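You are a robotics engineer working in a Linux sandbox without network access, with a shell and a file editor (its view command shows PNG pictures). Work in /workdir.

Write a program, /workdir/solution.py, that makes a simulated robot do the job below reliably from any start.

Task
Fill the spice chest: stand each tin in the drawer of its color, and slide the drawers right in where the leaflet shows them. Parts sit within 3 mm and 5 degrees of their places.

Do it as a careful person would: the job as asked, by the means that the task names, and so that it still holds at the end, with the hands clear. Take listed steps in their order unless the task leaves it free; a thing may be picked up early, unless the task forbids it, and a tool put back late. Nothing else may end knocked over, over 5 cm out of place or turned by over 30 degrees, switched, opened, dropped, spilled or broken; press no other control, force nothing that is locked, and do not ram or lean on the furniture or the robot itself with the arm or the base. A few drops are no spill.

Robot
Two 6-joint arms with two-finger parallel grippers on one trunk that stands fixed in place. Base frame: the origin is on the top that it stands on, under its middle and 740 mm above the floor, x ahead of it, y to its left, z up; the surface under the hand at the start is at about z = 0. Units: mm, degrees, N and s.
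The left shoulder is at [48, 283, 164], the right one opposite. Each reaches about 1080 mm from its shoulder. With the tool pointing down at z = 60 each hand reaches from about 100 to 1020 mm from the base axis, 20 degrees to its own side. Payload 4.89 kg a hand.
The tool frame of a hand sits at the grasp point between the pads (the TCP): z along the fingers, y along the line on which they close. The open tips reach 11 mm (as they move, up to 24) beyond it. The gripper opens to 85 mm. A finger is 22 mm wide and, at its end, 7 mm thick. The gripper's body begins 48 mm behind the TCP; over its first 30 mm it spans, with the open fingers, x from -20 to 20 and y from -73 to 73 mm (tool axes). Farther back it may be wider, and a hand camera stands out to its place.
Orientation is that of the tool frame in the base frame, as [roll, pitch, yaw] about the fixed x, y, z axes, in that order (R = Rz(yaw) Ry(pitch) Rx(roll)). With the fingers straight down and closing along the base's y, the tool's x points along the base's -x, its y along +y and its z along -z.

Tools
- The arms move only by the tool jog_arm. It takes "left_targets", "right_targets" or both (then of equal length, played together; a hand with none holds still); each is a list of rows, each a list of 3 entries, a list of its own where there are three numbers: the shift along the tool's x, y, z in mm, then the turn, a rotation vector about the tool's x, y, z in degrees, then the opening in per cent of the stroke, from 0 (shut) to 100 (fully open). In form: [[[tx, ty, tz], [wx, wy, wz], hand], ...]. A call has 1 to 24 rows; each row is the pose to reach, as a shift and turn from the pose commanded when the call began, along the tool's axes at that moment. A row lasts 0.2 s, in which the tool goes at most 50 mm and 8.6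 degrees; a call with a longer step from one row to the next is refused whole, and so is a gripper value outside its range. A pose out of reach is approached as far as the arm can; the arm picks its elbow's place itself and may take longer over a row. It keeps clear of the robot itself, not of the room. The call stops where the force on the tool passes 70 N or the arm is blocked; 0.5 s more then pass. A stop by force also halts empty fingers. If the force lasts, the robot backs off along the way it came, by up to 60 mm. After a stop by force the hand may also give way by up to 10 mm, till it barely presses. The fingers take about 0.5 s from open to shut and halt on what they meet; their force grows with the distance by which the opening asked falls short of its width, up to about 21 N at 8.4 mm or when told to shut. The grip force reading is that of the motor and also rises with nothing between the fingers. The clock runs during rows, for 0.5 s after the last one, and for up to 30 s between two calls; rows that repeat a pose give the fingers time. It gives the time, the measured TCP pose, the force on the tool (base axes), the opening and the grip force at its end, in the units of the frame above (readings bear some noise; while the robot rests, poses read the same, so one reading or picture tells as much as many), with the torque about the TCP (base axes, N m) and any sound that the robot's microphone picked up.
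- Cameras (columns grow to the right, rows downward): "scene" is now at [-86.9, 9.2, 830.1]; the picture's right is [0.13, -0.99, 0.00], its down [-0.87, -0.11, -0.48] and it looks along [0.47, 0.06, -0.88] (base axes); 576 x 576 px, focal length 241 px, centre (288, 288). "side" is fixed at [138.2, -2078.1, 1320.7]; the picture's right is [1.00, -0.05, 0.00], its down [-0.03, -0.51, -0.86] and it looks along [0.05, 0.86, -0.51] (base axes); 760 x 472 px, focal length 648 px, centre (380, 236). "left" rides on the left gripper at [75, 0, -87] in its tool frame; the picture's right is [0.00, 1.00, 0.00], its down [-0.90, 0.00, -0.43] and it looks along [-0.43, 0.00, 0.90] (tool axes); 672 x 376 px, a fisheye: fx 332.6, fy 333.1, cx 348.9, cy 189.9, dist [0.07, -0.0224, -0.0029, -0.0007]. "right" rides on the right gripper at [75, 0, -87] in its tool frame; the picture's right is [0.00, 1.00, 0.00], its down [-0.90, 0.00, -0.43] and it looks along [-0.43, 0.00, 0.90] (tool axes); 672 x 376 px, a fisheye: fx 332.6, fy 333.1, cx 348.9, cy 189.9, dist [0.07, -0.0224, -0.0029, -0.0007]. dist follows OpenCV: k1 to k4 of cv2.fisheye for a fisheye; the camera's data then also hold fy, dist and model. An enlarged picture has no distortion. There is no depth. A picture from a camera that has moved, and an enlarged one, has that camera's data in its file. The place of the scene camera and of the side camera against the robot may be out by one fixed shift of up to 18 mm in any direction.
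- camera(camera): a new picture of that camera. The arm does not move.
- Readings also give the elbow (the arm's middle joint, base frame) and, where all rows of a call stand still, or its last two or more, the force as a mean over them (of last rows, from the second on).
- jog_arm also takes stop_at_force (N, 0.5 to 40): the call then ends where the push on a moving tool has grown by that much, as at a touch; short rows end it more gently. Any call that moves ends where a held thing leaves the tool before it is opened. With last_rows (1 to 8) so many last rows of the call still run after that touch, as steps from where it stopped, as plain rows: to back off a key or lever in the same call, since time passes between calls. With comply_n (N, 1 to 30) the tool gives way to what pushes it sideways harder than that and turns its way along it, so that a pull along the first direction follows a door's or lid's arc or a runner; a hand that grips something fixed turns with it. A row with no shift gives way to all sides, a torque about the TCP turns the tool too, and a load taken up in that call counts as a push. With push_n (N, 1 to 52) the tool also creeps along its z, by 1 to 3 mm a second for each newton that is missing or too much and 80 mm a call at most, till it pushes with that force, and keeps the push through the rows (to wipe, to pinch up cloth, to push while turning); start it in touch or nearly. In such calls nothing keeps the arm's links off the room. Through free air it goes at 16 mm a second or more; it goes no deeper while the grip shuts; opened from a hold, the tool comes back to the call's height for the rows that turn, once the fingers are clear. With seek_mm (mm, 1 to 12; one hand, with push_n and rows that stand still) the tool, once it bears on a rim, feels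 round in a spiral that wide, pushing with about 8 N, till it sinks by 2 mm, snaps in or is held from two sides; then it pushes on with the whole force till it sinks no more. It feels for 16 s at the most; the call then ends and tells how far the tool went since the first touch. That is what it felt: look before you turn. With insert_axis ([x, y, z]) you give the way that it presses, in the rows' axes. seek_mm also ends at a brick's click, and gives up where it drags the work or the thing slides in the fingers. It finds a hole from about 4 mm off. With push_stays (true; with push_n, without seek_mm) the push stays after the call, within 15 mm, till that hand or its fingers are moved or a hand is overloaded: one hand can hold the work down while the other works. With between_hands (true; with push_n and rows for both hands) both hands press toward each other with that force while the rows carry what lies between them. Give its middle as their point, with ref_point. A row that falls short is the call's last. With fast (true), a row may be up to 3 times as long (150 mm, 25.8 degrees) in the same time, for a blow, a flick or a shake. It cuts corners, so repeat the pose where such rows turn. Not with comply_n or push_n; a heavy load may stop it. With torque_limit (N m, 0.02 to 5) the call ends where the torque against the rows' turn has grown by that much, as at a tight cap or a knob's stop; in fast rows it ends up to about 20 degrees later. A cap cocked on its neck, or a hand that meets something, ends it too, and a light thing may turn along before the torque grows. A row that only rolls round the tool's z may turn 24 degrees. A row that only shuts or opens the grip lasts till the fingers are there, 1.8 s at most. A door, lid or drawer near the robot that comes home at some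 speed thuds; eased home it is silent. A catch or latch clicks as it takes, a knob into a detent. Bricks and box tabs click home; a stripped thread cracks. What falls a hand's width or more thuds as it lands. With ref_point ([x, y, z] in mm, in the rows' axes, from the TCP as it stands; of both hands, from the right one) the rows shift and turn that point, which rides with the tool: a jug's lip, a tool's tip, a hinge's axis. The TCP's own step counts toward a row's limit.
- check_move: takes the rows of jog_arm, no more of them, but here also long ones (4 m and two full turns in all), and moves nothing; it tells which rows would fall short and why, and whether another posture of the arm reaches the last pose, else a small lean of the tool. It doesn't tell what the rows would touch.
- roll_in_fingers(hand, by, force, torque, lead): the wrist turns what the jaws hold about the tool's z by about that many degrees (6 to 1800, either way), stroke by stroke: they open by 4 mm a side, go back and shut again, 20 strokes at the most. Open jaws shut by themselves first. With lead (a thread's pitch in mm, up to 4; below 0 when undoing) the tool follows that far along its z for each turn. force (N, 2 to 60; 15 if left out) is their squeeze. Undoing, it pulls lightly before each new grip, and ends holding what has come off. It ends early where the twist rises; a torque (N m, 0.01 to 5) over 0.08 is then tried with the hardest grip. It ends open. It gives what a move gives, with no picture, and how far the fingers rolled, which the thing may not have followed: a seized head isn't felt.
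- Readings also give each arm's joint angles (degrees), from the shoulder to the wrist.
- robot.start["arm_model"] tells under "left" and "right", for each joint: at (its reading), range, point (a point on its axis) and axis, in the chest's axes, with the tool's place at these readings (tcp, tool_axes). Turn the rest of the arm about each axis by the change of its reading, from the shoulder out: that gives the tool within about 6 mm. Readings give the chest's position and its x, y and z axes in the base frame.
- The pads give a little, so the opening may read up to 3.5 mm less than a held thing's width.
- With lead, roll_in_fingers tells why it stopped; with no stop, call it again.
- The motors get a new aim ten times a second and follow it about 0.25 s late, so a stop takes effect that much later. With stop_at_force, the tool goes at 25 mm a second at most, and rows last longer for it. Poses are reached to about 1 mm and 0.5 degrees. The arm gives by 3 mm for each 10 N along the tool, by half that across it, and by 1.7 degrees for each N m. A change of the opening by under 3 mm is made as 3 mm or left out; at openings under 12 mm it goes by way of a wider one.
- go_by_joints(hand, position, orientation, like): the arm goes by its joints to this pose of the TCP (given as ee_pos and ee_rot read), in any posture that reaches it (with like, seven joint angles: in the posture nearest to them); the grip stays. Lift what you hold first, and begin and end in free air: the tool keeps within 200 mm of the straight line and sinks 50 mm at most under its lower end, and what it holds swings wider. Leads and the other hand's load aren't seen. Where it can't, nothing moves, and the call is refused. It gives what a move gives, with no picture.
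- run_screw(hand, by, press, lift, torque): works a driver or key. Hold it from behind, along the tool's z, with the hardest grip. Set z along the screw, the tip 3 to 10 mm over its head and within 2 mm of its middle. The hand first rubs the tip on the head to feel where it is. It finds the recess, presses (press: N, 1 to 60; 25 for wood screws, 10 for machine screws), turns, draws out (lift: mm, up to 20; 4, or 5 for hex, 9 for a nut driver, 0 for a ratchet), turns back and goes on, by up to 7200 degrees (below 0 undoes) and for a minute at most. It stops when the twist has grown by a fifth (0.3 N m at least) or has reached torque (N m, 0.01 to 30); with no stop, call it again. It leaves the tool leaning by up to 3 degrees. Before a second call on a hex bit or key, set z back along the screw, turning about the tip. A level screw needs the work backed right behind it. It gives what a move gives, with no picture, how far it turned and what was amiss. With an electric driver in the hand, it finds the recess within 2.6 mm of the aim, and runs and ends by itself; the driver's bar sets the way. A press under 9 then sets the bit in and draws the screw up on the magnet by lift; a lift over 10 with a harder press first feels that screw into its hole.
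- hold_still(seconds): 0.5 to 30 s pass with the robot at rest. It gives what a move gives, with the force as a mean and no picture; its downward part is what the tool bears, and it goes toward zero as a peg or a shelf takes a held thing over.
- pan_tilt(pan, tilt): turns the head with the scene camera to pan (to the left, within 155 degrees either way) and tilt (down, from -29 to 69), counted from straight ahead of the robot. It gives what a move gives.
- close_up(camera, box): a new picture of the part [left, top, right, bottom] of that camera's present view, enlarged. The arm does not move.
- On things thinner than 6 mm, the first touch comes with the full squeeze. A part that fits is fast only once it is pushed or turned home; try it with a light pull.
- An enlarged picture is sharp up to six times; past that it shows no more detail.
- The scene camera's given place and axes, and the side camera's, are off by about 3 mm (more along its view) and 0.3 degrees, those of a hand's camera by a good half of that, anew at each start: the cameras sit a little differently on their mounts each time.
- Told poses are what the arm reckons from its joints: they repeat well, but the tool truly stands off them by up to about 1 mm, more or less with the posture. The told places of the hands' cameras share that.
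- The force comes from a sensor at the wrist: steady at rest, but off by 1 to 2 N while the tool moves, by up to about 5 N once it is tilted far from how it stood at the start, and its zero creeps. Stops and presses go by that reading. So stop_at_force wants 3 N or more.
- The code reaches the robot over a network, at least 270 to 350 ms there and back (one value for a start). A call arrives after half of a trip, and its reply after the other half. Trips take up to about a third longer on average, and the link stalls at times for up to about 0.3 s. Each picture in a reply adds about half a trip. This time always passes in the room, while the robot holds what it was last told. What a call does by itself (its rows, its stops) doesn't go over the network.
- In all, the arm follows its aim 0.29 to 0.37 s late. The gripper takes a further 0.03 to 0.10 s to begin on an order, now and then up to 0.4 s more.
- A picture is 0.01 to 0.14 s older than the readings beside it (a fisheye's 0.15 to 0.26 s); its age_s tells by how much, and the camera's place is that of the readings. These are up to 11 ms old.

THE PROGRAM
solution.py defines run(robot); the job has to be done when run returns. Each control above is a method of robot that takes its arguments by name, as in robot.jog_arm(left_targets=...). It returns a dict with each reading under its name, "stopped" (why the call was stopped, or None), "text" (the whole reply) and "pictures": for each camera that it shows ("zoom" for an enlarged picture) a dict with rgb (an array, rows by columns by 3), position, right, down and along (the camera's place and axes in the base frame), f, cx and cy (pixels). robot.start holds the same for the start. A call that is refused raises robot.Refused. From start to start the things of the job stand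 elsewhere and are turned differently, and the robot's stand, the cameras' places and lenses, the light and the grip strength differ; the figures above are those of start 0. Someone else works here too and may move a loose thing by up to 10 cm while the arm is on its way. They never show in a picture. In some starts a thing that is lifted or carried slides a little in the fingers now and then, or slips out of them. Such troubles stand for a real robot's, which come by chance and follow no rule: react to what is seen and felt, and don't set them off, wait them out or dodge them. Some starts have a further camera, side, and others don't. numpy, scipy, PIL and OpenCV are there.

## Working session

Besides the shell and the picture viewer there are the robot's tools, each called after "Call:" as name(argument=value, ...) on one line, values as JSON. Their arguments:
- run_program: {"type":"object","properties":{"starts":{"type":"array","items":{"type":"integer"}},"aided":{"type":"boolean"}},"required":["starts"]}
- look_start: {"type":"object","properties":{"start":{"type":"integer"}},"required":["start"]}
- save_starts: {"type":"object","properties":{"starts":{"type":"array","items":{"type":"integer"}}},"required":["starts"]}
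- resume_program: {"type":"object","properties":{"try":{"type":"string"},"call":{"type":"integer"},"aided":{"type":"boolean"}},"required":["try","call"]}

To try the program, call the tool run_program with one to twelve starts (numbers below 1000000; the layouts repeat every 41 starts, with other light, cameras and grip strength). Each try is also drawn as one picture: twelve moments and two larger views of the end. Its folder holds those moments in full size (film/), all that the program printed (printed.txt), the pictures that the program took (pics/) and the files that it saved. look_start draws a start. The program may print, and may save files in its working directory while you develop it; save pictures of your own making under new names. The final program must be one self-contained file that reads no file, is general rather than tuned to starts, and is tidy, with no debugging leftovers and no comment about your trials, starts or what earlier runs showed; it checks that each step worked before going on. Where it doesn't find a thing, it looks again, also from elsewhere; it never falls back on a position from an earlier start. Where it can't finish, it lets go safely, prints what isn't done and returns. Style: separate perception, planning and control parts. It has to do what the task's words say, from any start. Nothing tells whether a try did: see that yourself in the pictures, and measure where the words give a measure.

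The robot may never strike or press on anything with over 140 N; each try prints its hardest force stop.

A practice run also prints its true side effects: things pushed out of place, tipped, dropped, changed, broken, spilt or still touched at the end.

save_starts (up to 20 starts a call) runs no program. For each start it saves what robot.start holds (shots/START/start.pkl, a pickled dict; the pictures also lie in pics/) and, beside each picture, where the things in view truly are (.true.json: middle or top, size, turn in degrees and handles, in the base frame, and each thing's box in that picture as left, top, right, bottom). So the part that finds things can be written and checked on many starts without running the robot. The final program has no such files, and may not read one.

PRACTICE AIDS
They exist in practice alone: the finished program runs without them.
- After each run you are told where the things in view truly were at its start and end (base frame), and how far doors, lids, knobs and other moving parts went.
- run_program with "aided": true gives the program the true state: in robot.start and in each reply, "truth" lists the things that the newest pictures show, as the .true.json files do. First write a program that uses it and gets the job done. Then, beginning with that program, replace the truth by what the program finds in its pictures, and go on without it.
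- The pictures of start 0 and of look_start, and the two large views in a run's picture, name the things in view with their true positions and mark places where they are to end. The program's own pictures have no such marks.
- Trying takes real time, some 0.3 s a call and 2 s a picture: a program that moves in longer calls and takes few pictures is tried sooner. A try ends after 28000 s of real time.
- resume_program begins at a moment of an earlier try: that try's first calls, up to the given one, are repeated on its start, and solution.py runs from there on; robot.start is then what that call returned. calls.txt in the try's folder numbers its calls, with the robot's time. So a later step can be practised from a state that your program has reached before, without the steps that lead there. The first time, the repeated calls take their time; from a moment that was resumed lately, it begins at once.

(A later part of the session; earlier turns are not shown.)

```bash
cd /workdir && cat src/35_finding.py
```

```text
# ======================================================================================
# Perception: finding things
# ======================================================================================

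# Levels of agreement between a pose and the pictures.
STILL_THERE, FOUND, SURE = 0.5, 0.58, 0.74


def spun(ups, step, span=360):
    """Rotations that bring each of a thing's own directions upward, at every heading."""
    return [turn(yaw * Z) @ least_turn(unit(np.asarray(up, float)), Z)
            for up in ups for yaw in np.arange(0, span, step)]


def leaning(count):
    """Upward directions of a thing that stands, or leans over an edge."""
    return [Z] + [turn(a * Z) @ turn(19 * X) @ Z for a in np.arange(count) * 360 / count]


def all_round(count):
    """Directions spread evenly over the sphere."""
    z, angle = np.linspace(-1, 1, 2 * count + 1)[1::2], np.arange(count) * np.pi * (3 - 5 ** 0.5)
    return np.column_stack([np.sqrt(1 - z * z) * np.cos(angle), np.sqrt(1 - z * z) * np.sin(angle), z])


# For each shape the turns that it is likely to have, then all that it can have.
TURNS = {TIN: (spun(leaning(6) + [X, Y], 15, 180), spun([u for u in all_round(70) if u[2] > 0], 15, 180)),
         DRAWER: (spun(leaning(6), 15), spun(all_round(50), 18)),
         FULL_DRAWER: (spun(leaning(6), 15), spun(all_round(50), 18)),
         CHEST: ([turn(yaw * Z) for yaw in range(-15, 16, 5)], spun([Z], 6))}


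def silhouette(view, boxes):
    mask = np.zeros(view.open.shape, np.uint8)
    for centre, axes, half in zip(boxes.centre, boxes.axes, boxes.half):
        corners = centre + (half * lattice(*[(-1, 1)] * 3)) @ axes.T
        if ((corners - view.eye) @ view.rot[:, 2]).min() > 5:
            outline = cv2.convexHull(np.clip(view.project(corners), -5000, 5000).astype(np.int32))
            cv2.fillConvexPoly(mask, outline, 1)
    return mask > 0


@dataclass
class Patch:
    """A patch of one colour in a view: about where it is, its radius and its area."""

    view: View
    spot: np.ndarray
    radius: float
    area: float

    def rank(self):
        """Low for a large patch that is seen from straight above."""
        return -self.area * unit(self.view.eye - self.spot)[2] ** 3

    def repeats(self, other):
        return self.view is other.view and np.linalg.norm(self.spot - other.spot) < 15


def patches(view, colour, explained, ground, lift=25.0):
    """Patches of the colour outside the `explained` boxes, placed `lift` above the `ground`."""
    mask = (view.likeness(colour) * view.open > 0.5) & ~silhouette(view, explained)
    mask = cv2.morphologyEx(mask.astype(np.uint8), cv2.MORPH_CLOSE, np.ones((3, 3)))
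    mask = cv2.morphologyEx(mask, cv2.MORPH_OPEN, np.ones((5, 5)))
    found = []
    for left, top, width, height, count in cv2.connectedComponentsWithStats(mask)[2][1:]:
        if count < 150:
            continue
        ray = unit(view.rays((left + width / 2, top + height / 2)))
        line = view.eye + np.arange(60, 900, 2)[:, None] * ray
        landed = (ground.distance(line) < lift) | (line[:, 2] < lift)
        if landed.any():
            spot = line[landed.argmax()]
            pixel = view.pixel_size(spot)
            found.append(Patch(view, spot, max(width, height) * pixel / 2, count * pixel ** 2))
    return found


def evidence(view, colour, scale, margin):
    """Reduced maps of a view: edges in six directions, then the colour and its absence."""
    def reduced(image):
        return cv2.resize(image, None, fx=scale, fy=scale, interpolation=cv2.INTER_AREA)

    tone, seen, likeness = reduced(view.tone), reduced(view.open), reduced(view.likeness(colour))
    down, right = np.gradient(tone, axis=(0, 1))
    slopes = [np.linalg.norm(np.cos(a) * right + np.sin(a) * down, axis=2) for a in np.arange(6) * np.pi / 6]
    maps = [cv2.dilate(ramp(slopes[k] - slopes[k - 3], 0, 0.1).astype(np.float32), np.ones((2, 2)))
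            for k in range(6)] + [likeness, 1 - likeness]
    unseen = [0.35] * 6 + [0.6, 0.85]
    return np.array([np.pad(cv2.GaussianBlur(image * seen + fill * (1 - seen), (0, 0), 0.6), margin,
                            constant_values=fill) for image, fill in zip(maps, unseen)], np.float32)


@functools.cache
def template(shape, direction):
    points, across, _, outline = edges_facing(shape, shape.middle + 300 * unit(np.array(direction)))
    return points[::2] - shape.middle, across[::2], outline[::2]


def guesses(shape, colour, patch, turns):
    """Slides the shape, in each of the turns, over a patch; gives the best distinct poses."""
    view, cell = patch.view, shape.size / 24
    scale = min(view.pixel_size(patch.spot) / cell, 1.0)
    play = int(np.clip(abs(patch.radius - 0.7 * shape.size) / cell + 6, 6, 24))
    margin = 60 + play
    windows = sliding_window_view(evidence(view, colour, scale, margin), (2 * play + 1,) * 2, axis=(1, 2))
    ranked = []
    for rot in turns:
        points, across, outline = template(shape, tuple(np.round(7 * unit(view.eye - patch.spot) @ rot)))
        pose = frame(rot, patch.spot - rot @ shape.middle)
        points = patch.spot + points @ rot.T
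        middle = view.project(points)
        normal = unit(view.project(points + across @ rot.T) - middle)
        middle = (middle + 0.5) * scale - 0.5
        direction = np.round(np.arctan2(normal[:, 1], normal[:, 0]) * 6 / np.pi).astype(int) % 6
        score = 0
        for layer, places in ((direction, middle), (6, (middle - 1.5 * normal)[outline]),
                              (7, (middle + 1.5 * normal)[outline])):
            column, row = np.clip(np.round(places).astype(int) + margin - play, 0,
                                  np.subtract(windows.shape[2:0:-1], 1)).T
            score = score + windows[layer, row, column].mean(0)
        row, column = np.unravel_index(score.argmax(), score.shape)
        shift = view.rot[:, :2] @ (column - play, row - play) * view.pixel_size(patch.spot) / scale
        ranked.append((score.max(), shifted(pose, shift)))
    best = []
    for score, pose in sorted(ranked, key=lambda entry: -entry[0]):
        if len(best) < 6 and not any(close(pose, other, 20, 25) for _, other in best):
            best.append((score, pose))
    return best


def identify(shapes, colour, patch, views, company, possible=lambda shape, pose: True):
    """Which of the shapes the patch is, and how it lies: (agreement, shape, pose)."""
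    best = (0.0, None, None)
    for stage in range(2):
        tried = [(score, shape, pose) for shape in shapes
                 for score, pose in guesses(shape, colour, patch, TURNS[shape][stage])]
        tried.sort(key=lambda entry: -entry[0])
        for score, shape, pose in tried[:10]:
            if score < tried[0][0] - (0.12 if best[0] > SURE else 0.3):
                break
            wide = shape.size / 10
            pose = fit(shape, pose, [patch.view], company, colour, rough=(wide, wide), fine=(),
                       freedom=(8, 8, 3, 10, 10, 20))
            pose = fit(shape, pose, views, company, colour, rough=ROUGH)
            quality, shown = agreement(shape, pose, views, company, colour)
            if shown > 0.6 and quality > best[0] and possible(shape, pose):
                best = (quality, shape, pose)
        if best[0] > SURE or best[0] < 0.25:
            break
    return best


@dataclass(eq=False)
class Thing:
    """`pose` is where it was last seen; it is `lost` while it is not known to be there."""

    name: str
    colour: str
    shape: Shape
    pose: np.ndarray = None
    lost: bool = True

    @property
    def middle(self):
        return apply(self.pose, self.shape.middle)


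class Scene:
    """What is known of the things, kept up to date from pictures."""

    def __init__(self):
        self.board, self.chest = Thing("board", "board", BOARD), Thing("chest", "wood", CHEST)
        self.tins = {colour: Thing(f"{colour} tin", colour, TIN) for colour in LEAFLET}
        self.drawers = {colour: Thing(f"{colour} drawer", colour, DRAWER) for colour in LEAFLET}
        self.parts = [*self.drawers.values(), *self.tins.values()]
        self.things = [self.board, self.chest, *self.parts]
        self.held = None
        self.room_origin = None

    # ----- how things stand to each other

    def bay(self, colour):
        """The pose of the drawer of this colour when it is right in."""
        return slid(self.chest.pose, BAYS[LEAFLET[colour]])

    def loaded(self, colour):
        tin, drawer = self.tins[colour], self.drawers[colour]
        if tin.pose is None or drawer.pose is None or tin is self.held:
            return False
        off = inverse(drawer.pose @ TIN_SEAT) @ tin.pose
        return bool(np.all(np.abs(off[:3, 3]) < (9, 6, 6)) and tilt(off) < 9 and abs(off[0, 0]) > 0.97)

    def off_centre(self, colour):
        """How far a tin stands from the middle of its drawer's tray."""
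        return apart(self.drawers[colour].pose @ TIN_SEAT, self.tins[colour].pose)[0]

    def way_left(self, colour):
        """How far the drawer has still to slide, or None if it does not lie in the mouth of its bay."""
        drawer = self.drawers[colour]
        if drawer.pose is None or drawer is self.held or self.chest.pose is None:
            return None
        off = inverse(self.bay(colour)) @ drawer.pose
        rear = apply(off, TRAY_LENGTH * X)
        inside = 3 < rear[0] < TRAY_LENGTH + 5 and np.all(np.abs(rear[1:]) < 5) and off[0, 0] > 0.98
        return -off[0, 3] if inside and off[2, 2] > 0.98 else None

    def riders(self, thing):
        """The things that move along with this one."""
        if thing is self.chest:
            return [rider for colour, drawer in self.drawers.items() if self.way_left(colour) is not None
                    for rider in (drawer, *self.riders(drawer))]
        return [self.tins[thing.colour]] if thing.shape is DRAWER and self.loaded(thing.colour) else []

    def carried(self):
        """The tins that stand in drawers and the drawers that lie in bays."""
        return [rider for thing in self.things for rider in self.riders(thing)]

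    def moving(self, thing, pose):
        """The poses of a thing and its riders if it goes to `pose`, or away (None)."""
        riders = self.riders(thing)
        step = None if pose is None or not riders else pose @ inverse(thing.pose)
        return {thing: pose, **{rider: None if step is None else step @ rider.pose for rider in riders}}

    def put(self, thing, pose):
        for each, new in self.moving(thing, pose).items():
            each.pose = new
        thing.lost = False

    def hulls(self, changes=()):
        poses = {thing: thing.pose for thing in self.things} | dict(changes)
        return Boxes.joined(thing.shape.hull.at(pose) for thing, pose in poses.items() if pose is not None)

    def company(self, colour, but):
        others = [thing for thing in self.things if not thing.lost and thing not in but]
        return Company(Boxes.joined(thing.shape.boxes.at(thing.pose) for thing in others),
                       Boxes.joined(thing.shape.hull.at(thing.pose) for thing in others
                                    if thing.colour == colour))

    def on_the_top(self, point):
        """Whether a point is where the parts can be: before the leaflet and short of the next job."""
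        x, y = (point - self.room_origin)[:2]
        return point[0] > 20 and x < 172 and -570 < y < 640 and point[2] < 150

    def over_the_board(self, point):
        return np.all(np.abs(apply(inverse(self.board.pose), point)[:2]) < BOARD.high[:2])

    # ----- following things in pictures

    def update(self, views, focus=()):
        """Checks the things that the views show and looks for those that are lost.

        The things in `focus` are measured anew; the others only if they are seen to have moved.
        """
        if self.board.lost:
            self._find_board(views)
        if self.board.lost:
            return
        self.board.pose = fit(BOARD, self.board.pose, views, self.company("board", but=[self.board]),
                              fine=(4, 3, 2, 1.5), freedom=NUDGED)
        if self.chest.lost or self._follow(self.chest, views, self.chest in focus) < STILL_THERE:
            self._find_chest(views)
        if self.room_origin is None:
            return
        doubtful = {}
        for part in sorted(self.parts, key=lambda part: part is not self.held):
            if not part.lost and (part in focus or part is not self.held):
                quality = self._follow(part, views, part in focus)
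                if quality < (STILL_THERE if part in self.carried() else SURE) and part is not self.held:
                    doubtful[part] = quality
        for part in doubtful:
            part.lost = True
        for colour in LEAFLET:
            self._find_parts(colour, views, doubtful)
        for part, quality in doubtful.items():
            part.lost &= quality < STILL_THERE
        for colour in filter(self.loaded, LEAFLET):
            self._seat(self.tins[colour], self.drawers[colour])

    @staticmethod
    def _seat(tin, drawer):
        """Stands a tin that is in its drawer squarely on the floor of the tray."""
        off = inverse(drawer.pose @ TIN_SEAT) @ tin.pose
        tin.pose = drawer.pose @ TIN_SEAT @ frame(turn(180 * (off[0, 0] < 0) * Z),
                                                  np.clip(off[:3, 3], -TIN_PLAY, TIN_PLAY))

    def _find_board(self, views):
        pose = find_board(views)
        if agreement(BOARD, pose, views, Company(), "board")[0] > FOUND:
            self.put(self.board, pose)

    def _find_chest(self, views):
        """Tries the wooden patches on the board, and takes the best fit that stands on it."""
        self.chest.lost, company, best = True, self.company("wood", but=[self.chest]), FOUND
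        found = [patch for view in views for patch in patches(view, "wood", NOTHING, NOTHING, lift=90)
                 if self.over_the_board(patch.spot) and 12000 < patch.area < 90000]
        for patch in sorted(found, key=Patch.rank)[:5]:
            pose = identify([CHEST], "wood", patch, views, Company(),
                            lambda shape, pose: self.over_the_board(apply(pose, shape.middle)))[2]
            if pose is None:
                continue
            pose = frame(turn(heading(pose) * Z), (*pose[:2, 3], BOARD_THICKNESS))
            pose = best_shift(CHEST, pose, views, company, lattice(*[np.arange(-20, 21)] * 2, [0]))
            pose = fit(CHEST, pose, views, company, freedom=ON_ITS_BASE)
            quality = agreement(CHEST, pose, views, company, "wood")[0]
            if quality > best:
                best = quality
                self.put(self.chest, pose)
            if best > SURE:
                break
        if self.room_origin is None and not self.chest.lost:
            self.room_origin = self.board.pose[:3, 3]

    def _follow(self, thing, views, in_focus):
        """Fits a thing near where it was and tells how well that went; 1 if it is not in view.

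        The less likely a change is, the better it has to explain the pictures.
        """
        shape, company = thing.shape, self.company(thing.colour, but=[thing])
        if agreement(shape, thing.pose, views, company, thing.colour)[1] < (0.16 if in_focus else 0.75):
            return 1.0
        best, chosen = (-np.inf, 0.0), None
        for index, (handicap, pose) in enumerate(self._candidates(thing, views, company, in_focus)):
            quality = agreement(shape, pose, views, company, thing.colour)[0]
            if quality - handicap > best[0]:
                best, chosen = (quality - handicap, quality), pose if in_focus or index else thing.pose
            if best[1] > (0.88 if in_focus else SURE):
                break
        if best[1] > STILL_THERE:
            self.put(thing, chosen)
        return best[1]

    def _candidates(self, thing, views, company, in_focus):
        """Fitted poses with their handicaps: unmoved, slid and turned a little, then freely fitted."""
        shape, held, carried = thing.shape, thing is self.held, thing in self.carried()
        pivot, angles = thing.middle, (0,)
        if held:
            axes, freedom, pivot = views[0].tool[:3, [2, 0, 1]], BETWEEN_PADS, views[0].tool[:3, 3]
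            angles += tuple(side * angle for angle in (4, 9, 15, 22, 30, 40, 50, 61, 73, 86) for side in (1, -1))
        elif carried or thing is self.chest:
            axes, freedom = thing.pose[:3, :3], ON_ITS_BASE
        else:
            flat = np.abs(thing.pose[2, :3]).max() > 1 - 1e-6
            axes, freedom = np.eye(3), FREE if in_focus and not flat else ON_ITS_BASE
            angles += (7, -7, 15, -15)

        def snug(start):
            pose = fit(shape, start, views, company, freedom=freedom, axes=axes)
            return self._settled(thing, pose, views) if freedom is FREE else pose

        yield 0.0, snug(thing.pose)
        if held and shape is DRAWER:
            freedom = SLIDING
        for angle in angles:
            start = frame(turn(angle * axes[:, 2]), pivot) @ frame(pos=-pivot) @ thing.pose
            for reach in (3, 12):
                shifts = lattice(*[np.arange(-reach, reach + 1)] * 2, [0]) @ axes.T
                yield 0.02 + (reach + min(abs(angle), 30)) / 400, snug(best_shift(shape, start, views, company, shifts))
        if not (held or carried or thing is self.chest):
            pose = self._settled(thing, fit(shape, thing.pose, views, company, thing.colour, ROUGH), views)
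            if self._rests(shape, pose, views, but=[thing, *self.riders(thing)]):
                yield 0.08, pose

    def _rests(self, shape, pose, views, but):
        """Whether a thing at this pose neither floats nor cuts into another."""
        others = [thing for thing in self.things if not thing.lost and thing not in but]
        skin, boxes = apply(pose, shape.skin), shape.boxes.at(pose)
        gaps = [skin[:, 2].min()]
        for other in others:
            gaps += [other.shape.boxes.at(other.pose).distance(skin).min(),
                     boxes.distance(apply(other.pose, other.shape.skin)).min()]
        distance = min(np.linalg.norm(view.eye - skin.mean(0)) for view in views)
        return abs(min(gaps)) < 0.025 * distance and self.on_the_top(skin.mean(0))

    def _settled(self, thing, pose, views):
        """If the thing seems to lie flat on something, the best pose in which it does."""
        rot, middle = pose[:3, :3], apply(pose, thing.shape.middle)
        up = rot[:, np.abs(rot[2]).argmax()]
        up = up * np.sign(up[2])
        if up[2] < np.cos(np.radians(10)):
            return pose
        level = frame(pos=middle) @ frame(least_turn(up, Z)) @ frame(pos=-middle) @ pose
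        foot = apply(level, thing.shape.corners)[:, 2].min()
        company = self.company(thing.colour, but=[thing, *self.riders(thing)])
        probes = middle * (1, 1, 0) + lattice((-8, 8), (-8, 8), foot + np.arange(9, -10, -0.1))
        solid = probes[(company.screens.distance(probes) <= 0) | (probes[:, 2] <= 0), 2]
        if not len(solid) or solid.max() > foot + 8.9:
            return pose
        sight = min((view.eye - middle for view in views), key=np.linalg.norm)
        company = self.company(thing.colour, but=[thing])
        level = fit(thing.shape, shifted(level, (solid.max() + 0.05 - foot) * sight / sight[2]), views,
                    company, fine=(3, 2.2, 1.6, 1.2, 1.0), freedom=ON_ITS_BASE)
        free, flat = (agreement(thing.shape, p, views, company, thing.colour)[0] for p in (pose, level))
        return level if flat > free - 0.1 else pose

    def _find_parts(self, colour, views, doubtful):
        """Accounts for the patches of a colour that no known thing explains."""
        tin, drawer, tried = self.tins[colour], self.drawers[colour], []
        ground = self.hulls({part: None for part in self.parts})
        for _ in range(6):
            known = [part for part in self.parts if not part.lost and colour in (part.colour, "cream")]
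            explained = Boxes.joined(part.shape.hull.at(part.pose).grown(6) for part in known)
            wanted = [part for part in (tin, drawer) if part.lost]
            fresh = [patch for view in views for patch in patches(view, colour, explained, ground)
                     if self.on_the_top(patch.spot) and patch.area > (500 if wanted else 1400)
                     and not any(patch.repeats(other) for other in tried)]
            if not fresh:
                return
            tried.append(min(fresh, key=Patch.rank))
            candidates = [part for part in wanted or (tin, drawer) if part is not self.held]
            if candidates:
                self._account_for(tried[-1], views, candidates, doubtful)

    def _account_for(self, patch, views, candidates, doubtful):
        """Puts one of the candidates where the patch is, if that beats what is known of it."""
        colour = candidates[0].colour
        tin, drawer = self.tins[colour], self.drawers[colour]
        shapes = [part.shape for part in candidates]
        if drawer in candidates and tin is not self.held:
            shapes.append(FULL_DRAWER)
        company = self.company(colour, but=candidates)
        quality, shape, pose = identify(
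            shapes, colour, patch, views, company,
            lambda shape, pose: self._rests(shape, pose, views, but=candidates + [tin] * (shape is FULL_DRAWER)))
        part = tin if shape is TIN else drawer
        rival = doubtful.get(part, 0)
        if quality < max(FOUND if part.lost and rival < STILL_THERE else SURE, rival + 0.08):
            return
        if shape is TIN and lid_vote(pose, views, company) < 0:
            pose = pose @ frame(turn(180 * X), TIN_HEIGHT * Z)
        if shape is DRAWER and self.loaded(colour):
            tin.lost, tin.pose = True, None
        part.pose, part.lost = pose, False
        if shape is FULL_DRAWER:
            self.put(tin, pose @ TIN_SEAT)
        self.put(part, self._settled(part, pose, views))
```

```bash
cd /workdir && cat src/40_routes.py src/60_control.py
```

```text
# ======================================================================================
# Planning: free room and routes
# ======================================================================================

# The gaps that an arm keeps: to the room, to the rest of the robot, to things that it passes,
# and with its upper arm to the mast.
ROOM_MARGIN, ROBOT_MARGIN, TRANSIT_MARGIN, MAST_MARGIN = 12.0, 26.0, 10.0, 42.0


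def surroundings(origin, left_wall=648.0):
    """Room that the arms keep out of, laid out from the middle of the board: the shelf overhead
    with its brackets, the wall on the left, the leaflet behind and the next job on the right."""
    overhead = [(x, 900, -2000, 2000, z, 1500) for x, z in ((22, 675), (72, 633), (132, 590), (202, 500))]
    spans = overhead + [(-2000, 900, left_wall, 2000, 0, 1500), (178, 900, -2000, 2000, 0, 100),
                        (222, 900, -2000, 2000, 0, 280), (-318, 900, -2000, -590, 0, 72)]
    return Boxes.spanning(spans).at(frame(pos=origin))


def unseen_surroundings(left_arm):
    """The same at its tightest, for as long as the board is not found. Where the left arm is, is free."""
    extent = (left_arm[:, 1] + left_arm[:, 3]).max()
    return surroundings((298, 0, 0), max(648.0, extent + ROOM_MARGIN + TRANSIT_MARGIN))


UNSEEN_WORK = Boxes.spanning([(90, 600, -330, 330, 0, 88), (270, 600, -330, 330, 0, 215)])


class FreeRoom:
    """Tells how much room one arm has among things and furniture, with the other arm standing still."""

    def __init__(self, arm, things, furniture, other_arm):
        self.arm, self.things = arm, things
        self.fixed = Boxes.joined([furniture.grown(ROOM_MARGIN), MAST_FOOT.grown(6)])
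        self.robot = np.concatenate([other_arm, MAST - (0, 0, 0, ROBOT_MARGIN - ROOM_MARGIN)])

    def gaps(self, poses, opening, load=None):
        """Over the poses, the least gap to the things and the least to spare toward all else.

        Both are minus infinity if a pose is out of reach. `load` holds balls for what the hand
        carries, in the tool frame.
        """
        poses = np.reshape(poses, (-1, 4, 4))
        if not self.arm.reaches(poses).all():
            return np.full(2, -np.inf)
        return np.min([(30.0, 30.0)] + [self._gaps(poses[i:i + 6], opening, load)
                                        for i in range(0, len(poses), 6)], 0)

    def clearance(self, poses, opening, load=None):
        return self.gaps(poses, opening, load).min()

    def _gaps(self, poses, opening, load):
        hand = balls_at(poses, hand_balls(round(opening)))
        upper, fore, wrist = self.arm.links(poses)
        own = np.concatenate([upper, fore[:, :-3], np.tile(self.arm.column, (len(poses), 1, 1))], 1)
        gaps = [(np.inf, self._between(np.concatenate([hand, wrist[:, -2:]], 1), own) - ROBOT_MARGIN),
                (np.inf, self._between(upper, MAST[None]) - MAST_MARGIN)]
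        for part in (hand, upper, fore, wrist):
            things, fixed, robot = self._round(part.reshape(-1, 4))
            gaps.append((things, min(fixed, robot - ROBOT_MARGIN)))
        if load is not None:
            load = balls_at(poses, load)
            things, fixed, robot = self._round(load.reshape(-1, 4))
            gaps.append((min(things, robot + 4, self._between(load, own) + 4), fixed))
        return np.min(gaps, 0)

    def _round(self, balls):
        """The gaps from these balls to the things or the top, to the furniture, and to the robot."""
        centres, radii = balls[:, :3], balls[:, 3]
        middle = centres.mean(0)
        extent = (np.linalg.norm(centres - middle, axis=1) + radii).max() + 30 + ROBOT_MARGIN
        things, fixed = (boxes.where(boxes.distances(middle[None])[0] < extent).distance(centres)
                         for boxes in (self.things, self.fixed))
        robot = self.robot[np.linalg.norm(self.robot[:, :3] - middle, axis=1) - self.robot[:, 3] < extent]
        return ((np.minimum(things, centres[:, 2]) - radii).min(), (fixed - radii).min(),
                self._between(balls[None], robot[None]))

    @staticmethod
    def _between(a, b):
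        if not b.size:
            return np.inf
        p, q = a[..., :3], b[..., :3]
        squared = dot(p, p)[:, :, None] + dot(q, q)[:, None] - 2 * p @ q.transpose(0, 2, 1)
        return (np.sqrt(np.maximum(squared, 0)) - a[:, :, None, 3] - b[:, None, :, 3]).min()

    def allows(self, path, opening, load=None, margin=TRANSIT_MARGIN):
        """Whether a path of straight legs is free, and does not wind the wrist past its end.

        The path may begin and end in a tight place, but must not be tighter on the way.
        """
        poses = np.concatenate([leg.sampled(8, 4) for leg in path])
        if not self.arm.reaches(poses).all() or np.abs(np.diff(self.arm.joints(poses), axis=0)).max() > 40:
            return False
        ends = poses[[0, -1]]
        at_ends = np.minimum(self.gaps(ends, opening, load) - 1, (margin, 3.0))
        midway = np.linalg.norm(poses[:, None, :3, 3] - ends[:, :3, 3], axis=2).min(1) > 35
        return all(np.all(self.gaps(some, opening, load) >= least) for some, least in (
            (poses[::6], at_ends), (poses[midway], (margin, at_ends[1])), (poses[~midway], at_ends)))

    def route(self, start, goal, opening, load=None):
        """A short, low and free path between two poses, or None."""
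        if self.clearance(goal, opening, load) < 0:
            return None
        joints = self.arm.joints([start, goal])
        spin = self.arm.side * (np.diff(joints[:, 5]) - np.diff(joints[:, 0]))[0]
        paths = (Leg.through(start, goal, corners, spin) for corners in self._detours(start[:3, 3], goal[:3, 3]))
        return next((path for path in paths if self.allows(path, opening, load)), None)

    def _detours(self, a, b):
        """Candidate corner lists from a to b, the cheapest first."""
        side, options = self.arm.side, []
        for level in (0, 130, 165, 200, 250, 310, 380):
            if 0 < level <= min(a[2], b[2]):
                continue
            over_a, over_b = np.maximum(a, (-1e9, -1e9, level)), np.maximum(b, (-1e9, -1e9, level))
            y, z = (over_a + over_b)[1:] / 2
            vias = [[], [(230, y, z)], [(200, a[1], over_a[2]), (200, b[1], over_b[2])],
                    [(310, a[1], min(over_a[2], 320)), (310, b[1], min(over_b[2], 320))],
                    [(230, 120 * side, min(z, 360))], [(330, y, min(z, 300))],
                    [(150, 60 * side, 380)], [(120, 50 * side, 460)], [(300, 250 * side, min(z, 330))]]
            for via in vias:
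                corners = np.array([a, over_a, *via, over_b, b], float)
                length = np.linalg.norm(np.diff(corners, axis=0), axis=1).sum()
                options.append((length + 1.5 * max(level, min(a[2], b[2])) + 25 * len(via), corners))
        return [corners for _, corners in sorted(options, key=lambda option: option[0])]


class Leg:
    """A straight move. The tool spins about the vertical by about `spin` and leans as needed."""

    def __init__(self, start, end, spin=0.0):
        self.start, self.end = start, end
        quaternion = Rotation.from_matrix(end[:3, :3] @ start[:3, :3].T).as_quat()
        twist = 2 * np.degrees(np.arctan2(quaternion[2], quaternion[3]))
        self.spin = twist + 360 * np.round((spin - twist) / 360)
        self.lean = turn_vector(turn(-self.spin * Z) @ end[:3, :3] @ start[:3, :3].T)
        self.length = np.linalg.norm(end[:3, 3] - start[:3, 3])
        self.angle = np.hypot(self.spin, np.linalg.norm(self.lean))

    def at(self, shares):
        shares = np.reshape(shares, (-1, 1))
        poses = np.tile(self.start, (len(shares), 1, 1))
        poses[:, :3, :3] = turn(shares * self.spin * Z) @ turn(shares * self.lean) @ self.start[:3, :3]
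        poses[:, :3, 3] += shares * (self.end[:3, 3] - self.start[:3, 3])
        return poses

    def sampled(self, step, angle_step):
        count = int(max(self.length / step, self.angle / angle_step)) + 2
        return self.at(np.linspace(0, 1, count))

    @classmethod
    def through(cls, start, goal, corners, spin):
        """Legs through the corners; the first and the last one, up and down, do not turn."""
        whole = cls(start, goal, spin)
        lengths = np.linalg.norm(np.diff(corners[1:-1], axis=0), axis=1) + 1e-6
        shares = np.concatenate([[0, 0], np.cumsum(lengths) / lengths.sum(), [1]])
        poses = whole.at(shares)
        poses[:, :3, 3] = corners
        legs = [cls(a, b, share * whole.spin) for a, b, share in zip(poses, poses[1:], np.diff(shares))]
        return [leg for leg in legs if leg.length > 0.5 or leg.angle > 0.5] or [whole]

    @classmethod
    def chain(cls, *poses):
        return [cls(a, b) for a, b in zip(poses, poses[1:])]


# ======================================================================================
# Control
# ======================================================================================

class Trouble(Exception):
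    """A step did not go as planned."""


class Driver:
    """Moves the arms, works the grippers and takes the pictures.

    Once an arm has knocked against something, all moves are slow and end at a light touch.
    """

    MAX_ROWS, TURN_STEP, LIGHT_TOUCH = 24, 7.6, 12.0

    def __init__(self, robot):
        self.robot, self.reading = robot, robot.start
        self.asked = {hand: self.opening(hand) for hand in ARMS}
        self.knocks = 0

    def pose(self, hand):
        rot = Rotation.from_euler("xyz", self.reading[f"{hand}_ee_rot"], degrees=True).as_matrix()
        return frame(rot, self.reading[f"{hand}_ee_pos"])

    def opening(self, hand):
        return float(np.clip(self.reading[f"{hand}_gripper_width"], 0, FULL_OPENING))

    def force(self, hand):
        return np.array(self.reading[f"{hand}_ft_force"])

    def balls(self, hand):
        return ARMS[hand].balls(self.pose(hand), self.opening(hand))

    def _jog(self, hand, poses, **guards):
        """Plays up to 24 poses and tells why the call was stopped, if it was."""
        back, percent = inverse(self.pose(hand)), 100 * self.asked[hand] / FULL_OPENING
        rows = [[step[:3, 3].tolist(), turn_vector(step[:3, :3]).tolist(), float(percent)]
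                for step in back @ np.asarray(poses)]
        try:
            self.reading = self.robot.jog_arm(**{f"{hand}_targets": rows}, **guards)
        except self.robot.Refused as refusal:
            return f"the call was refused ({refusal})"
        return self.reading["stopped"]

    def _rows(self, leg, step):
        """Poses for the rows of one leg, easing in and out."""
        need = max(leg.length / step, leg.angle / self.TURN_STEP, 0.01)
        for count in itertools.count(1):
            from_end = np.minimum(np.arange(count), np.arange(count)[::-1])
            speed = np.minimum(1, 0.35 + 0.4 * from_end)
            if speed.sum() >= need:
                return list(leg.at(np.cumsum(speed) / speed.sum()))

    def follow(self, hand, path, step=44.0, **guards):
        """Goes along the legs with `step` mm a row; tells why it stopped short, if it did."""
        if self.knocks:
            guards.setdefault("stop_at_force", self.LIGHT_TOUCH)
        calls = [[]]
        for leg in path:
            rows = self._rows(leg, step)
            if calls[-1] and len(calls[-1]) + len(rows) > self.MAX_ROWS:
                calls.append([])
            for row in rows:
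                if len(calls[-1]) == self.MAX_ROWS:
                    calls.append([])
                calls[-1].append(row)
        for rows in calls:
            stopped = self._jog(hand, rows, **guards)
            distance, angle = apart(self.pose(hand), rows[-1])
            if stopped or distance > 6 or angle > 3:
                return stopped or "the arm fell short"
        return None

    def move(self, hand, goal, step=44.0, **guards):
        return self.follow(hand, [Leg(self.pose(hand), goal)], step, **guards)

    def set_opening(self, hand, opening):
        opening = float(np.clip(opening, 0, FULL_OPENING))
        if opening != self.asked[hand]:
            self.asked[hand] = opening
            self._jog(hand, [self.pose(hand)] * 2)

    def close_up(self, hand, box):
        return self.robot.close_up(camera=hand, box=[int(v) for v in box])["pictures"]["zoom"]
```

```bash
cd /workdir && cat src/50_moves.py
```

```text
# ======================================================================================
# Planning: grasps and moves
# ======================================================================================

HOVER = 70.0
STEEPEST_LEAN = 52.0
# How far past an expected touch the hand aims.
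OVERSHOOT = 4.0
PARKED = {hand: pointing_down(0, 190 * arm.side, 715, -70 * arm.side) for hand, arm in ARMS.items()}
OTHER = {"left": "right", "right": "left"}


@dataclass(eq=False)
class Grasp:
    """The tool's pose in the frame of the thing, the width between the pads, and a dislike."""

    tool: np.ndarray
    width: float
    cost: float = 0.0

    def as_taken(self, tool):
        """The grasp of a hand that shut at `tool`; the pads draw the thing square between them."""
        off = inverse(self.tool) @ tool
        return Grasp(self.tool @ frame(turn(turn_vector(off[:3, :3]) * Y), off[:3, 3] * (1, 0, 1)), self.width)


def ring_of_grasps(shape, closing, width, places):
    """Grasps that close along one axis and come from all round it.

    Each place is a point, how far the fingertips reach past it, and a cost.
    """
    grasps, balls = [], hand_balls(min(width + 7, FULL_OPENING))
    for angle, side, (point, depth, cost) in itertools.product(range(0, 360, 15), (1, -1), places):
        way = turn(angle * closing) @ np.roll(closing, 1)
        tool = frame(np.array([np.cross(side * closing, way), side * closing, way]).T,
                     np.add(point, (depth - tip_reach(width)) * way))
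        if (shape.boxes.distance(apply(tool, balls[:, :3])) - balls[:, 3]).min() > 1.8:
            grasps.append(Grasp(tool, width, cost))
    return grasps


GRASPS = {
    TIN: ring_of_grasps(TIN, Y, TIN_WIDTH, [((0, 0, 22), 6, 0), ((0, 0, 22), -2, 1),
                                            ((9, 0, 22), -2, 9), ((-9, 0, 22), -2, 9)])
    + ring_of_grasps(TIN, X, TIN_LENGTH, [((0, 0, 22), 4, 5), ((0, 7, 22), 0, 14), ((0, -7, 22), 0, 14)])
    + ring_of_grasps(TIN, Z, TIN_HEIGHT, [((0, 0, 22), 4, 5)]),
    DRAWER: ring_of_grasps(DRAWER, Y, TRAY_WIDTH, [((23, 0, 11), 8, 0), ((23, 0, 11), 3, 5),
                                                   ((35, 0, 11), 8, 8), ((35, 0, 11), 3, 12),
                                                   ((48, 0, 11), 8, 16)])
    + ring_of_grasps(DRAWER, Y, PLATE_SIZE, [((-3.4, 0, 30), 4, 14)])
    + ring_of_grasps(DRAWER, X, PLATE_THICKNESS, [((-3.4, 0, 42), 8, 12), ((-3.4, 0, 46), 8, 16)])
    + ring_of_grasps(DRAWER, X, TRAY_LENGTH + PLATE_THICKNESS, [((29.5, 0, 13), -10, 40)])}

# Ways to lie other than upright, for turning a thing over in two moves.
SIDE_RESTS = {TIN: (Y, -Y, X, -X), DRAWER: (Y, -Y, -X)}

# In the frame of a bay: the lane in which its drawer is lowered and slid in.
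LANE = Boxes.spanning([(-112, -8, -54, 54, -5, 150)])
# In the frame of the chest: where no part is put out of the way.
FORECOURT = Boxes.spanning([(-85, 0, -130, 130, 0, 100)])


def lean(tool):
    return np.degrees(np.arccos(np.clip(-tool[..., 2, 2], -1, 1)))


@dataclass
class Move:
    """Carry a thing to a goal, which is a pose in the frame of the `anchor` if there is one."""

    thing: Thing
    hand: str
    grasp: Grasp
    goal: np.ndarray
    anchor: Thing = None

    @property
    def target(self):
        return self.goal if self.anchor is None else self.anchor.pose @ self.goal


@dataclass
class Push:
    """Push a drawer that lies in the mouth of its bay right in."""

    thing: Thing
    hand: str


@dataclass
class Way:
    """Tool poses from free air to the work, and the opening for coming or going empty."""

    poses: list
    opening: float


class Planner:
    """Chooses the next move. `hand` is the one that is out; `grip` is how it holds the scene's
    held thing; `assumed` gives things other poses than they have, or takes them away.

    `margin` is the least gap that the fingers keep. A move that is under way makes do with less.
    `mishaps` are the hands and tool poses with which something has gone wrong.
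    """

    def __init__(self, scene, hand, grip=None, margin=2.0, mishaps=(), assumed=()):
        self.scene, self.hand, self.grip, self.margin, self.mishaps = scene, hand, grip, margin, mishaps
        self.layout = {thing: thing.pose for thing in scene.things} | dict(assumed)
        self.hands = [hand] if scene.held else [hand, OTHER[hand]]
        self._ways_to_take = {}

    def assuming(self, changes):
        return Planner(self.scene, self.hand, self.grip, self.margin, self.mishaps, self.layout | changes)

    def shunned(self, hand, tool):
        """What has gone wrong twice is not tried again."""
        return sum(hand == other and close(tool, pose, 8, 10) for other, pose in self.mishaps) > 1

    def room(self, hand, without=()):
        things = Boxes.joined(thing.shape.boxes.at(pose) for thing, pose in self.layout.items()
                              if pose is not None and thing not in without)
        return FreeRoom(ARMS[hand], things, surroundings(self.scene.room_origin), parked_balls(OTHER[hand]))

    def load(self, group, tool, slack=0.0):
        """What a hand at `tool` carries, as balls in the tool frame."""
        points = np.concatenate([apply(inverse(tool) @ self.layout[thing], thing.shape.skin) for thing in group])
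        return np.column_stack([points, np.full(len(points), -slack)])

    def group(self, thing):
        return [thing, *self.scene.riders(thing)]

    # ----- can a hand get at it?

    def access(self, hand, group, grasp):
        """The way by which a hand lifts the group from where it lies, or sets it there."""
        tool = self.layout[group[0]] @ grasp.tool
        room = self.room(hand, without=group)
        if (lean(tool) > STEEPEST_LEAN or self.shunned(hand, tool)
                or room.clearance(tool, grasp.width) < self.margin - 1):
            return None
        opening = self._opening(hand, tool, grasp)
        if opening is None:
            return None
        load = self.load(group, tool, slack=2.5)
        for aside in (0, -25, 30, 60):
            first = (3 if aside else 6) * Z + aside * self.scene.chest.pose[:3, 0]
            poses = [shifted(tool, first + rise * Z) for rise in (HOVER, 45, 20, 0)]
            if room.clearance(poses, grasp.width, load) > self.margin - 1:
                return Way([poses[0], poses[-1], tool], opening)
        return None

    def _opening(self, hand, tool, grasp, extras=(18, 12, 7)):
        """The opening with which the empty hand best comes and goes along its fingers."""
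        room, poses = self.room(hand), [slid(tool, -back * Z) for back in (0, 12, 25, 45, HOVER)]
        best = (self.margin - 0.5, None)
        for extra in extras:
            opening = min(grasp.width + extra, FULL_OPENING)
            gap = room.clearance(poses, opening)
            if gap > best[0] + 0.5:
                best = (gap, opening)
            if gap > 2.9:
                break
        return best[1]

    def way_to_take(self, thing, hand, grasp):
        if (hand, grasp, thing) not in self._ways_to_take:
            self._ways_to_take[hand, grasp, thing] = self.access(hand, self.group(thing), grasp)
        return self._ways_to_take[hand, grasp, thing]

    def way_to_deliver(self, move):
        """Two poses to stop at and look, then those at which the thing touches down."""
        if move.anchor is self.scene.chest:
            return self._way_into_bay(move)
        there = self.assuming(self.scene.moving(move.thing, move.target))
        way = there.access(move.hand, self.group(move.thing), move.grasp)
        if way is None or not close(way.poses[1], way.poses[2], 10, 1):
            return None
        above, _, tool = way.poses
        if move.anchor is None:
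            return Way([above, shifted(tool, 12 * Z), tool], way.opening)
        aside = slid(shifted(above, 15 * Z), -35 * X)
        if there.room(move.hand).clearance(aside, move.grasp.width) < TRANSIT_MARGIN:
            aside = above
        return Way([aside, shifted(tool, (TRAY_HEIGHT + 6) * Z), tool], way.opening)

    def _way_into_bay(self, move):
        group, grasp = self.group(move.thing), move.grasp

        def tool_at(out, up):
            return slid(move.target, (-out, 0, up)) @ grasp.tool

        if lean(tool_at(0, 0)) > 25 or self.shunned(move.hand, tool_at(0, 0)):
            return None
        entry, room = TRAY_LENGTH + 7, self.room(move.hand, without=group)
        load = self.load(group, self.layout[move.thing] @ grasp.tool)
        if room.clearance([tool_at(entry, up) for up in (HOVER, 45, 20, 4)], grasp.width, load) < self.margin:
            return None
        for out in range(30, 55, 2):
            if room.clearance([tool_at(back, 0) for back in (out, entry)], grasp.width) < 2:
                continue
            there = self.assuming(self.scene.moving(move.thing, slid(move.target, -out * X)))
            opening = there._opening(move.hand, tool_at(out, 0), grasp, extras=(10, 7))
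            if opening is not None:
                return Way([tool_at(entry, HOVER), tool_at(entry, 6), tool_at(entry, 0), tool_at(out, 0)], opening)
        return None

    def way_to_push(self, push):
        """Down before the knob with shut fingers, then along the bay."""
        colour = push.thing.colour
        bay, left = self.scene.bay(colour), self.scene.way_left(colour)
        if left is None:
            return None
        sideways = apply(inverse(bay) @ push.thing.pose, -KNOB_REACH * X)[1]
        at_knob = pointing_down(-KNOB_REACH - FINGER_WIDTH / 2, 0, KNOB_HEIGHT - 12 + tip_reach(0))
        before = bay @ shifted(at_knob, (-left - 6, sideways, 0))
        poses = [shifted(before, HOVER * Z), before, bay @ shifted(at_knob, OVERSHOOT * X)]
        room = self.room(push.hand, without=self.group(push.thing))
        samples = np.concatenate([leg.sampled(8, 4) for leg in Leg.chain(*poses)])
        free = room.clearance(samples, 0.0) > self.margin - 0.5 and not self.shunned(push.hand, poses[-1])
        return Way(poses, 0.0) if free else None

    # ----- single moves

    def _first_hand(self, *places):
        """The hand that is out, unless more has gone wrong for it near these places."""
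        def mishaps(hand):
            return sum(hand == other and np.linalg.norm(pose[:3, 3] - places, axis=1).min() < 70
                       for other, pose in self.mishaps)

        return min(self.hands, key=lambda hand: mishaps(hand) // 2)

    def _holds(self, thing, goal):
        """(cost, hand, grasp) for the grasps that lean little enough here and at the goal."""
        grasps = GRASPS[thing.shape]
        tools = np.array([grasp.tool for grasp in grasps])
        here, there = lean(self.layout[thing] @ tools), lean(goal @ tools)
        costs = 0.3 * (here + there) + [grasp.cost for grasp in grasps]
        first = self._first_hand(apply(self.layout[thing], thing.shape.middle), goal[:3, 3])
        holds = [(costs[i] + 15 * (hand != first), hand, grasps[i]) for hand in self.hands
                 for i in np.flatnonzero(np.maximum(here, there) < STEEPEST_LEAN)]
        return sorted(holds, key=lambda hold: hold[0])

    def carry(self, thing, goals, anchor=None, limit=np.inf, suits=lambda goal: True):
        """A move to the first of the goals that suits and can be reached at a cost within the limit."""
        held = thing is self.scene.held
        for goal in goals:
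            target = goal if anchor is None else anchor.pose @ goal
            holds = [(0.0, self.hand, self.grip)] if held else (
                hold for hold in self._holds(thing, target)
                if hold[0] < limit and self.way_to_take(thing, *hold[1:]))
            for count, (_, hand, grasp) in enumerate(itertools.islice(holds, 40 if anchor else 16)):
                if count == 0 and not suits(goal):
                    break
                move = Move(thing, hand, grasp, goal, anchor)
                way, tool = self.way_to_deliver(move), self.layout[thing] @ grasp.tool
                if way and self.room(hand, without=self.group(thing)).route(
                        tool if held else self.way_to_take(thing, hand, grasp).poses[0], way.poses[0],
                        grasp.width, self.load(self.group(thing), tool)):
                    return move
        return None

    def seat_tin(self, colour):
        tin, drawer = self.scene.tins[colour], self.scene.drawers[colour]
        seats = [TIN_SEAT, TIN_SEAT @ frame(turn(180 * Z))]
        seats.sort(key=lambda seat: apart(drawer.pose @ seat, tin.pose)[1])
        return self.carry(tin, seats, drawer, limit=14) or self.carry(tin, seats, drawer, limit=36)

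    def insert_drawer(self, colour):
        return self.carry(self.scene.drawers[colour], [frame(pos=BAYS[LEAFLET[colour]])],
                          self.scene.chest, limit=34)

    def push_drawer(self, colour):
        pushes = (Push(self.scene.drawers[colour], hand) for hand in self.hands)
        return next((push for push in pushes if self.way_to_push(push)), None)

    # ----- putting things where they are easier to work with

    def level_under(self, shape, pose):
        """The height of the board or of the top, if the thing's whole footprint is over one of them."""
        points = apply(inverse(self.scene.board.pose) @ pose, shape.corners)
        beyond = (np.abs(points[:, :2]) - BOARD.high[:2]).max(1)
        return BOARD_THICKNESS if beyond.max() < 6 else 0.0 if beyond.min() > 1 else None

    def _plain_grasps(self, shape):
        upright = [grasp for grasp in GRASPS[shape] if lean(grasp.tool) < 1]
        if shape is DRAWER:
            return [grasp for grasp in upright if grasp.cost == 0 and grasp.tool[0, 0] < 0]
        return [grasp for grasp in upright if grasp.cost == 1]

    def handy(self, thing, pose):
        """Whether the job can go on from this pose: the tin goes in and the drawer lifts out."""
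        tin, drawer = self.scene.tins[thing.colour], self.scene.drawers[thing.colour]
        seat = (pose if thing is drawer else drawer.pose) @ TIN_SEAT
        seated = self.assuming({thing: pose} | {tin: seat})
        seating = [hand for hand in ARMS if any(seated.access(hand, [tin], grasp)
                                                for grasp in self._plain_grasps(TIN))]
        if thing is tin:
            there = self.assuming({tin: pose})
            return any(all(there.access(hand, [tin], grasp) for grasp in self._plain_grasps(TIN))
                       for hand in seating or ARMS)
        return bool(seating) and any(seated.access(hand, [drawer, tin], grasp)
                                     for hand in ARMS for grasp in self._plain_grasps(DRAWER))

    def ready_for_tin(self, drawer):
        level = self.level_under(DRAWER, drawer.pose)
        return (tilt(drawer.pose) < 3 and level is not None and abs(drawer.pose[2, 3] - level) < 3
                and self.handy(drawer, drawer.pose))

    def spots(self, thing, ups, barred):
        """Free, flat places outside the `barred` boxes, the best first, with one of the thing's
        directions `ups` upward."""
        scene, shape, chest = self.scene, thing.shape, self.scene.chest.pose
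        others = [other.shape.boxes.at(pose) for other, pose in self.layout.items()
                  if pose is not None and other not in (scene.board, *self.group(thing))]
        others = Boxes.joined(others + [MAST_FOOT.grown(20), barred])
        places = apply(chest, lattice(np.arange(-220, 130, 20), np.arange(-340, 341, 20), [10]))
        gaps = others.distance(places)
        keep = (gaps > 35) & (places[:, 0] > 110)
        places, gaps = places[keep], gaps[keep]
        ideal = apply(chest, (-75, 0, 0))
        place_costs = (0.25 * np.linalg.norm(places - thing.middle, axis=1)
                       + 0.3 * np.linalg.norm(places - ideal, axis=1) + 2 * np.maximum(shape.size + 35 - gaps, 0))
        rots = spun(ups, 30)
        turn_costs = np.array([0.15 * apart(frame(rot), thing.pose)[1]
                               + 0.3 * abs(heading(rot)) * (shape is DRAWER) for rot in rots])
        for index in np.argsort((place_costs[:, None] + turn_costs).ravel())[:4000]:
            place, rot = places[index // len(rots)], rots[index % len(rots)]
            pose = frame(rot, place - rot @ shape.middle)
            level = self.level_under(shape, pose)
            if level is not None:
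                pose = shifted(pose, (level - apply(pose, shape.corners)[:, 2].min()) * Z)
                skin = apply(pose, shape.skin)
                edge = np.abs(apply(inverse(scene.board.pose), skin)[:, :2]) - BOARD.high[:2]
                if others.distance(skin).min() > 14 and np.abs(edge.max(1)).min() > 5:
                    yield pose

    def put_aside(self, thing, *boxes):
        return self.restage(thing, Boxes.joined([FORECOURT.at(self.scene.chest.pose), *boxes]))

    def _spread_spots(self, thing, ups, barred, count):
        spread = []
        for pose in self.spots(thing, ups, barred):
            if not any(close(pose, other, 45, 10) for other in spread):
                spread.append(pose)
                if len(spread) == count:
                    break
        return spread

    def restage(self, thing, barred=NOTHING):
        """A move that leaves the thing upright and handy or, failing that, a step nearer to it."""
        upright = self._spread_spots(thing, [Z], barred, 70)
        by_key = {id(pose): pose for pose in upright}
        handy = functools.cache(lambda key: self.handy(thing, by_key[key]))
        for limit in (14, 30, np.inf):
            move = self.carry(thing, upright, limit=limit, suits=lambda pose: handy(id(pose)))
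            if move:
                return move
        move = self.carry(thing, upright)
        if move is None and (tilt(thing.pose) > 60 or thing is self.scene.held):
            return self._turn_over(thing, barred)
        return move

    def _turn_over(self, thing, barred):
        """Lays a fallen thing so that it can be stood up next, or else so that it can be laid on a side."""
        def turnable(pose, ups):
            there = self.assuming({thing: pose})
            return any(there.access(hand, [thing], grasp) for up in ups
                       for _, hand, grasp in there._holds(thing, frame(least_turn(up, Z))))

        sides, as_it_lies = SIDE_RESTS[thing.shape], [thing.pose[2, :3]]
        lying = self._spread_spots(thing, sides, barred, 160)
        move = self.carry(thing, lying, suits=lambda pose: turnable(pose, [Z]))
        if move or thing is self.scene.held:
            return move or self.carry(thing, lying)
        return self.carry(thing, self._spread_spots(thing, as_it_lies, barred, 160),
                          suits=lambda pose: turnable(pose, sides))

    # ----- what to do next

    def next_move(self, colour, play):
        """The next move toward having this colour's drawer filled and in, or None.

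        A tin that stands more than `play` off the middle of its tray is stood there again.
        """
        scene, held = self.scene, self.scene.held
        tin, drawer = scene.tins[colour], scene.drawers[colour]
        lane = LANE.at(scene.bay(colour))
        in_lane = [part for part in self._loose_parts() if part not in (held, *self.group(drawer), tin)
                   and lane.distance(apply(part.pose, part.shape.skin)).min() < 0]
        if in_lane:
            subject, tries = in_lane[0], [lambda plan: plan.put_aside(in_lane[0])]
        elif scene.loaded(colour) and scene.way_left(colour) is not None:
            subject, tries = None, [lambda plan: plan.push_drawer(colour)]
        elif scene.loaded(colour):
            subject, tries = drawer, [lambda plan: plan.insert_drawer(colour), lambda plan: plan.restage(drawer)]
            if held is None and scene.off_centre(colour) > play:
                tries.insert(0, lambda plan: plan.seat_tin(colour))
        elif held is not drawer and self.ready_for_tin(drawer):
            subject, tries = tin, [lambda plan: plan.seat_tin(colour), lambda plan: plan.restage(tin)]
        else:
            subject, tries = drawer, [lambda plan: plan.restage(drawer)]
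        if held not in (None, subject):
            return self.put_aside(held)
        return next(filter(None, (attempt(self) for attempt in tries)), None) or self._make_room(
            subject or drawer, tries)

    def _loose_parts(self):
        """The parts that may be moved: not those in the bays, and a filled drawer as one."""
        riders = self.scene.carried()
        return [part for part in self.scene.parts if part.pose is not None and part not in riders]

    def _make_room(self, subject, tries):
        """A move that takes away a neighbour which stands in the way of all the tries."""
        if self.scene.held:
            return None
        distance = {part: np.linalg.norm(part.middle - subject.middle) for part in self._loose_parts()
                    if part is not subject}
        near = sorted((part for part in distance if distance[part] < 150), key=distance.get)
        in_the_way = [part for part in near[:3] if any(
            attempt(self.assuming(self.scene.moving(part, None))) for attempt in tries)]
        round_it = Boxes.spanning([(-110, 110) * 3]).at(frame(pos=subject.middle))
        return next(filter(None, (self.put_aside(part, round_it) for part in in_the_way or near)), None)


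@functools.cache
def parked_balls(hand):
    return ARMS[hand].balls(PARKED[hand], FULL_OPENING)
```

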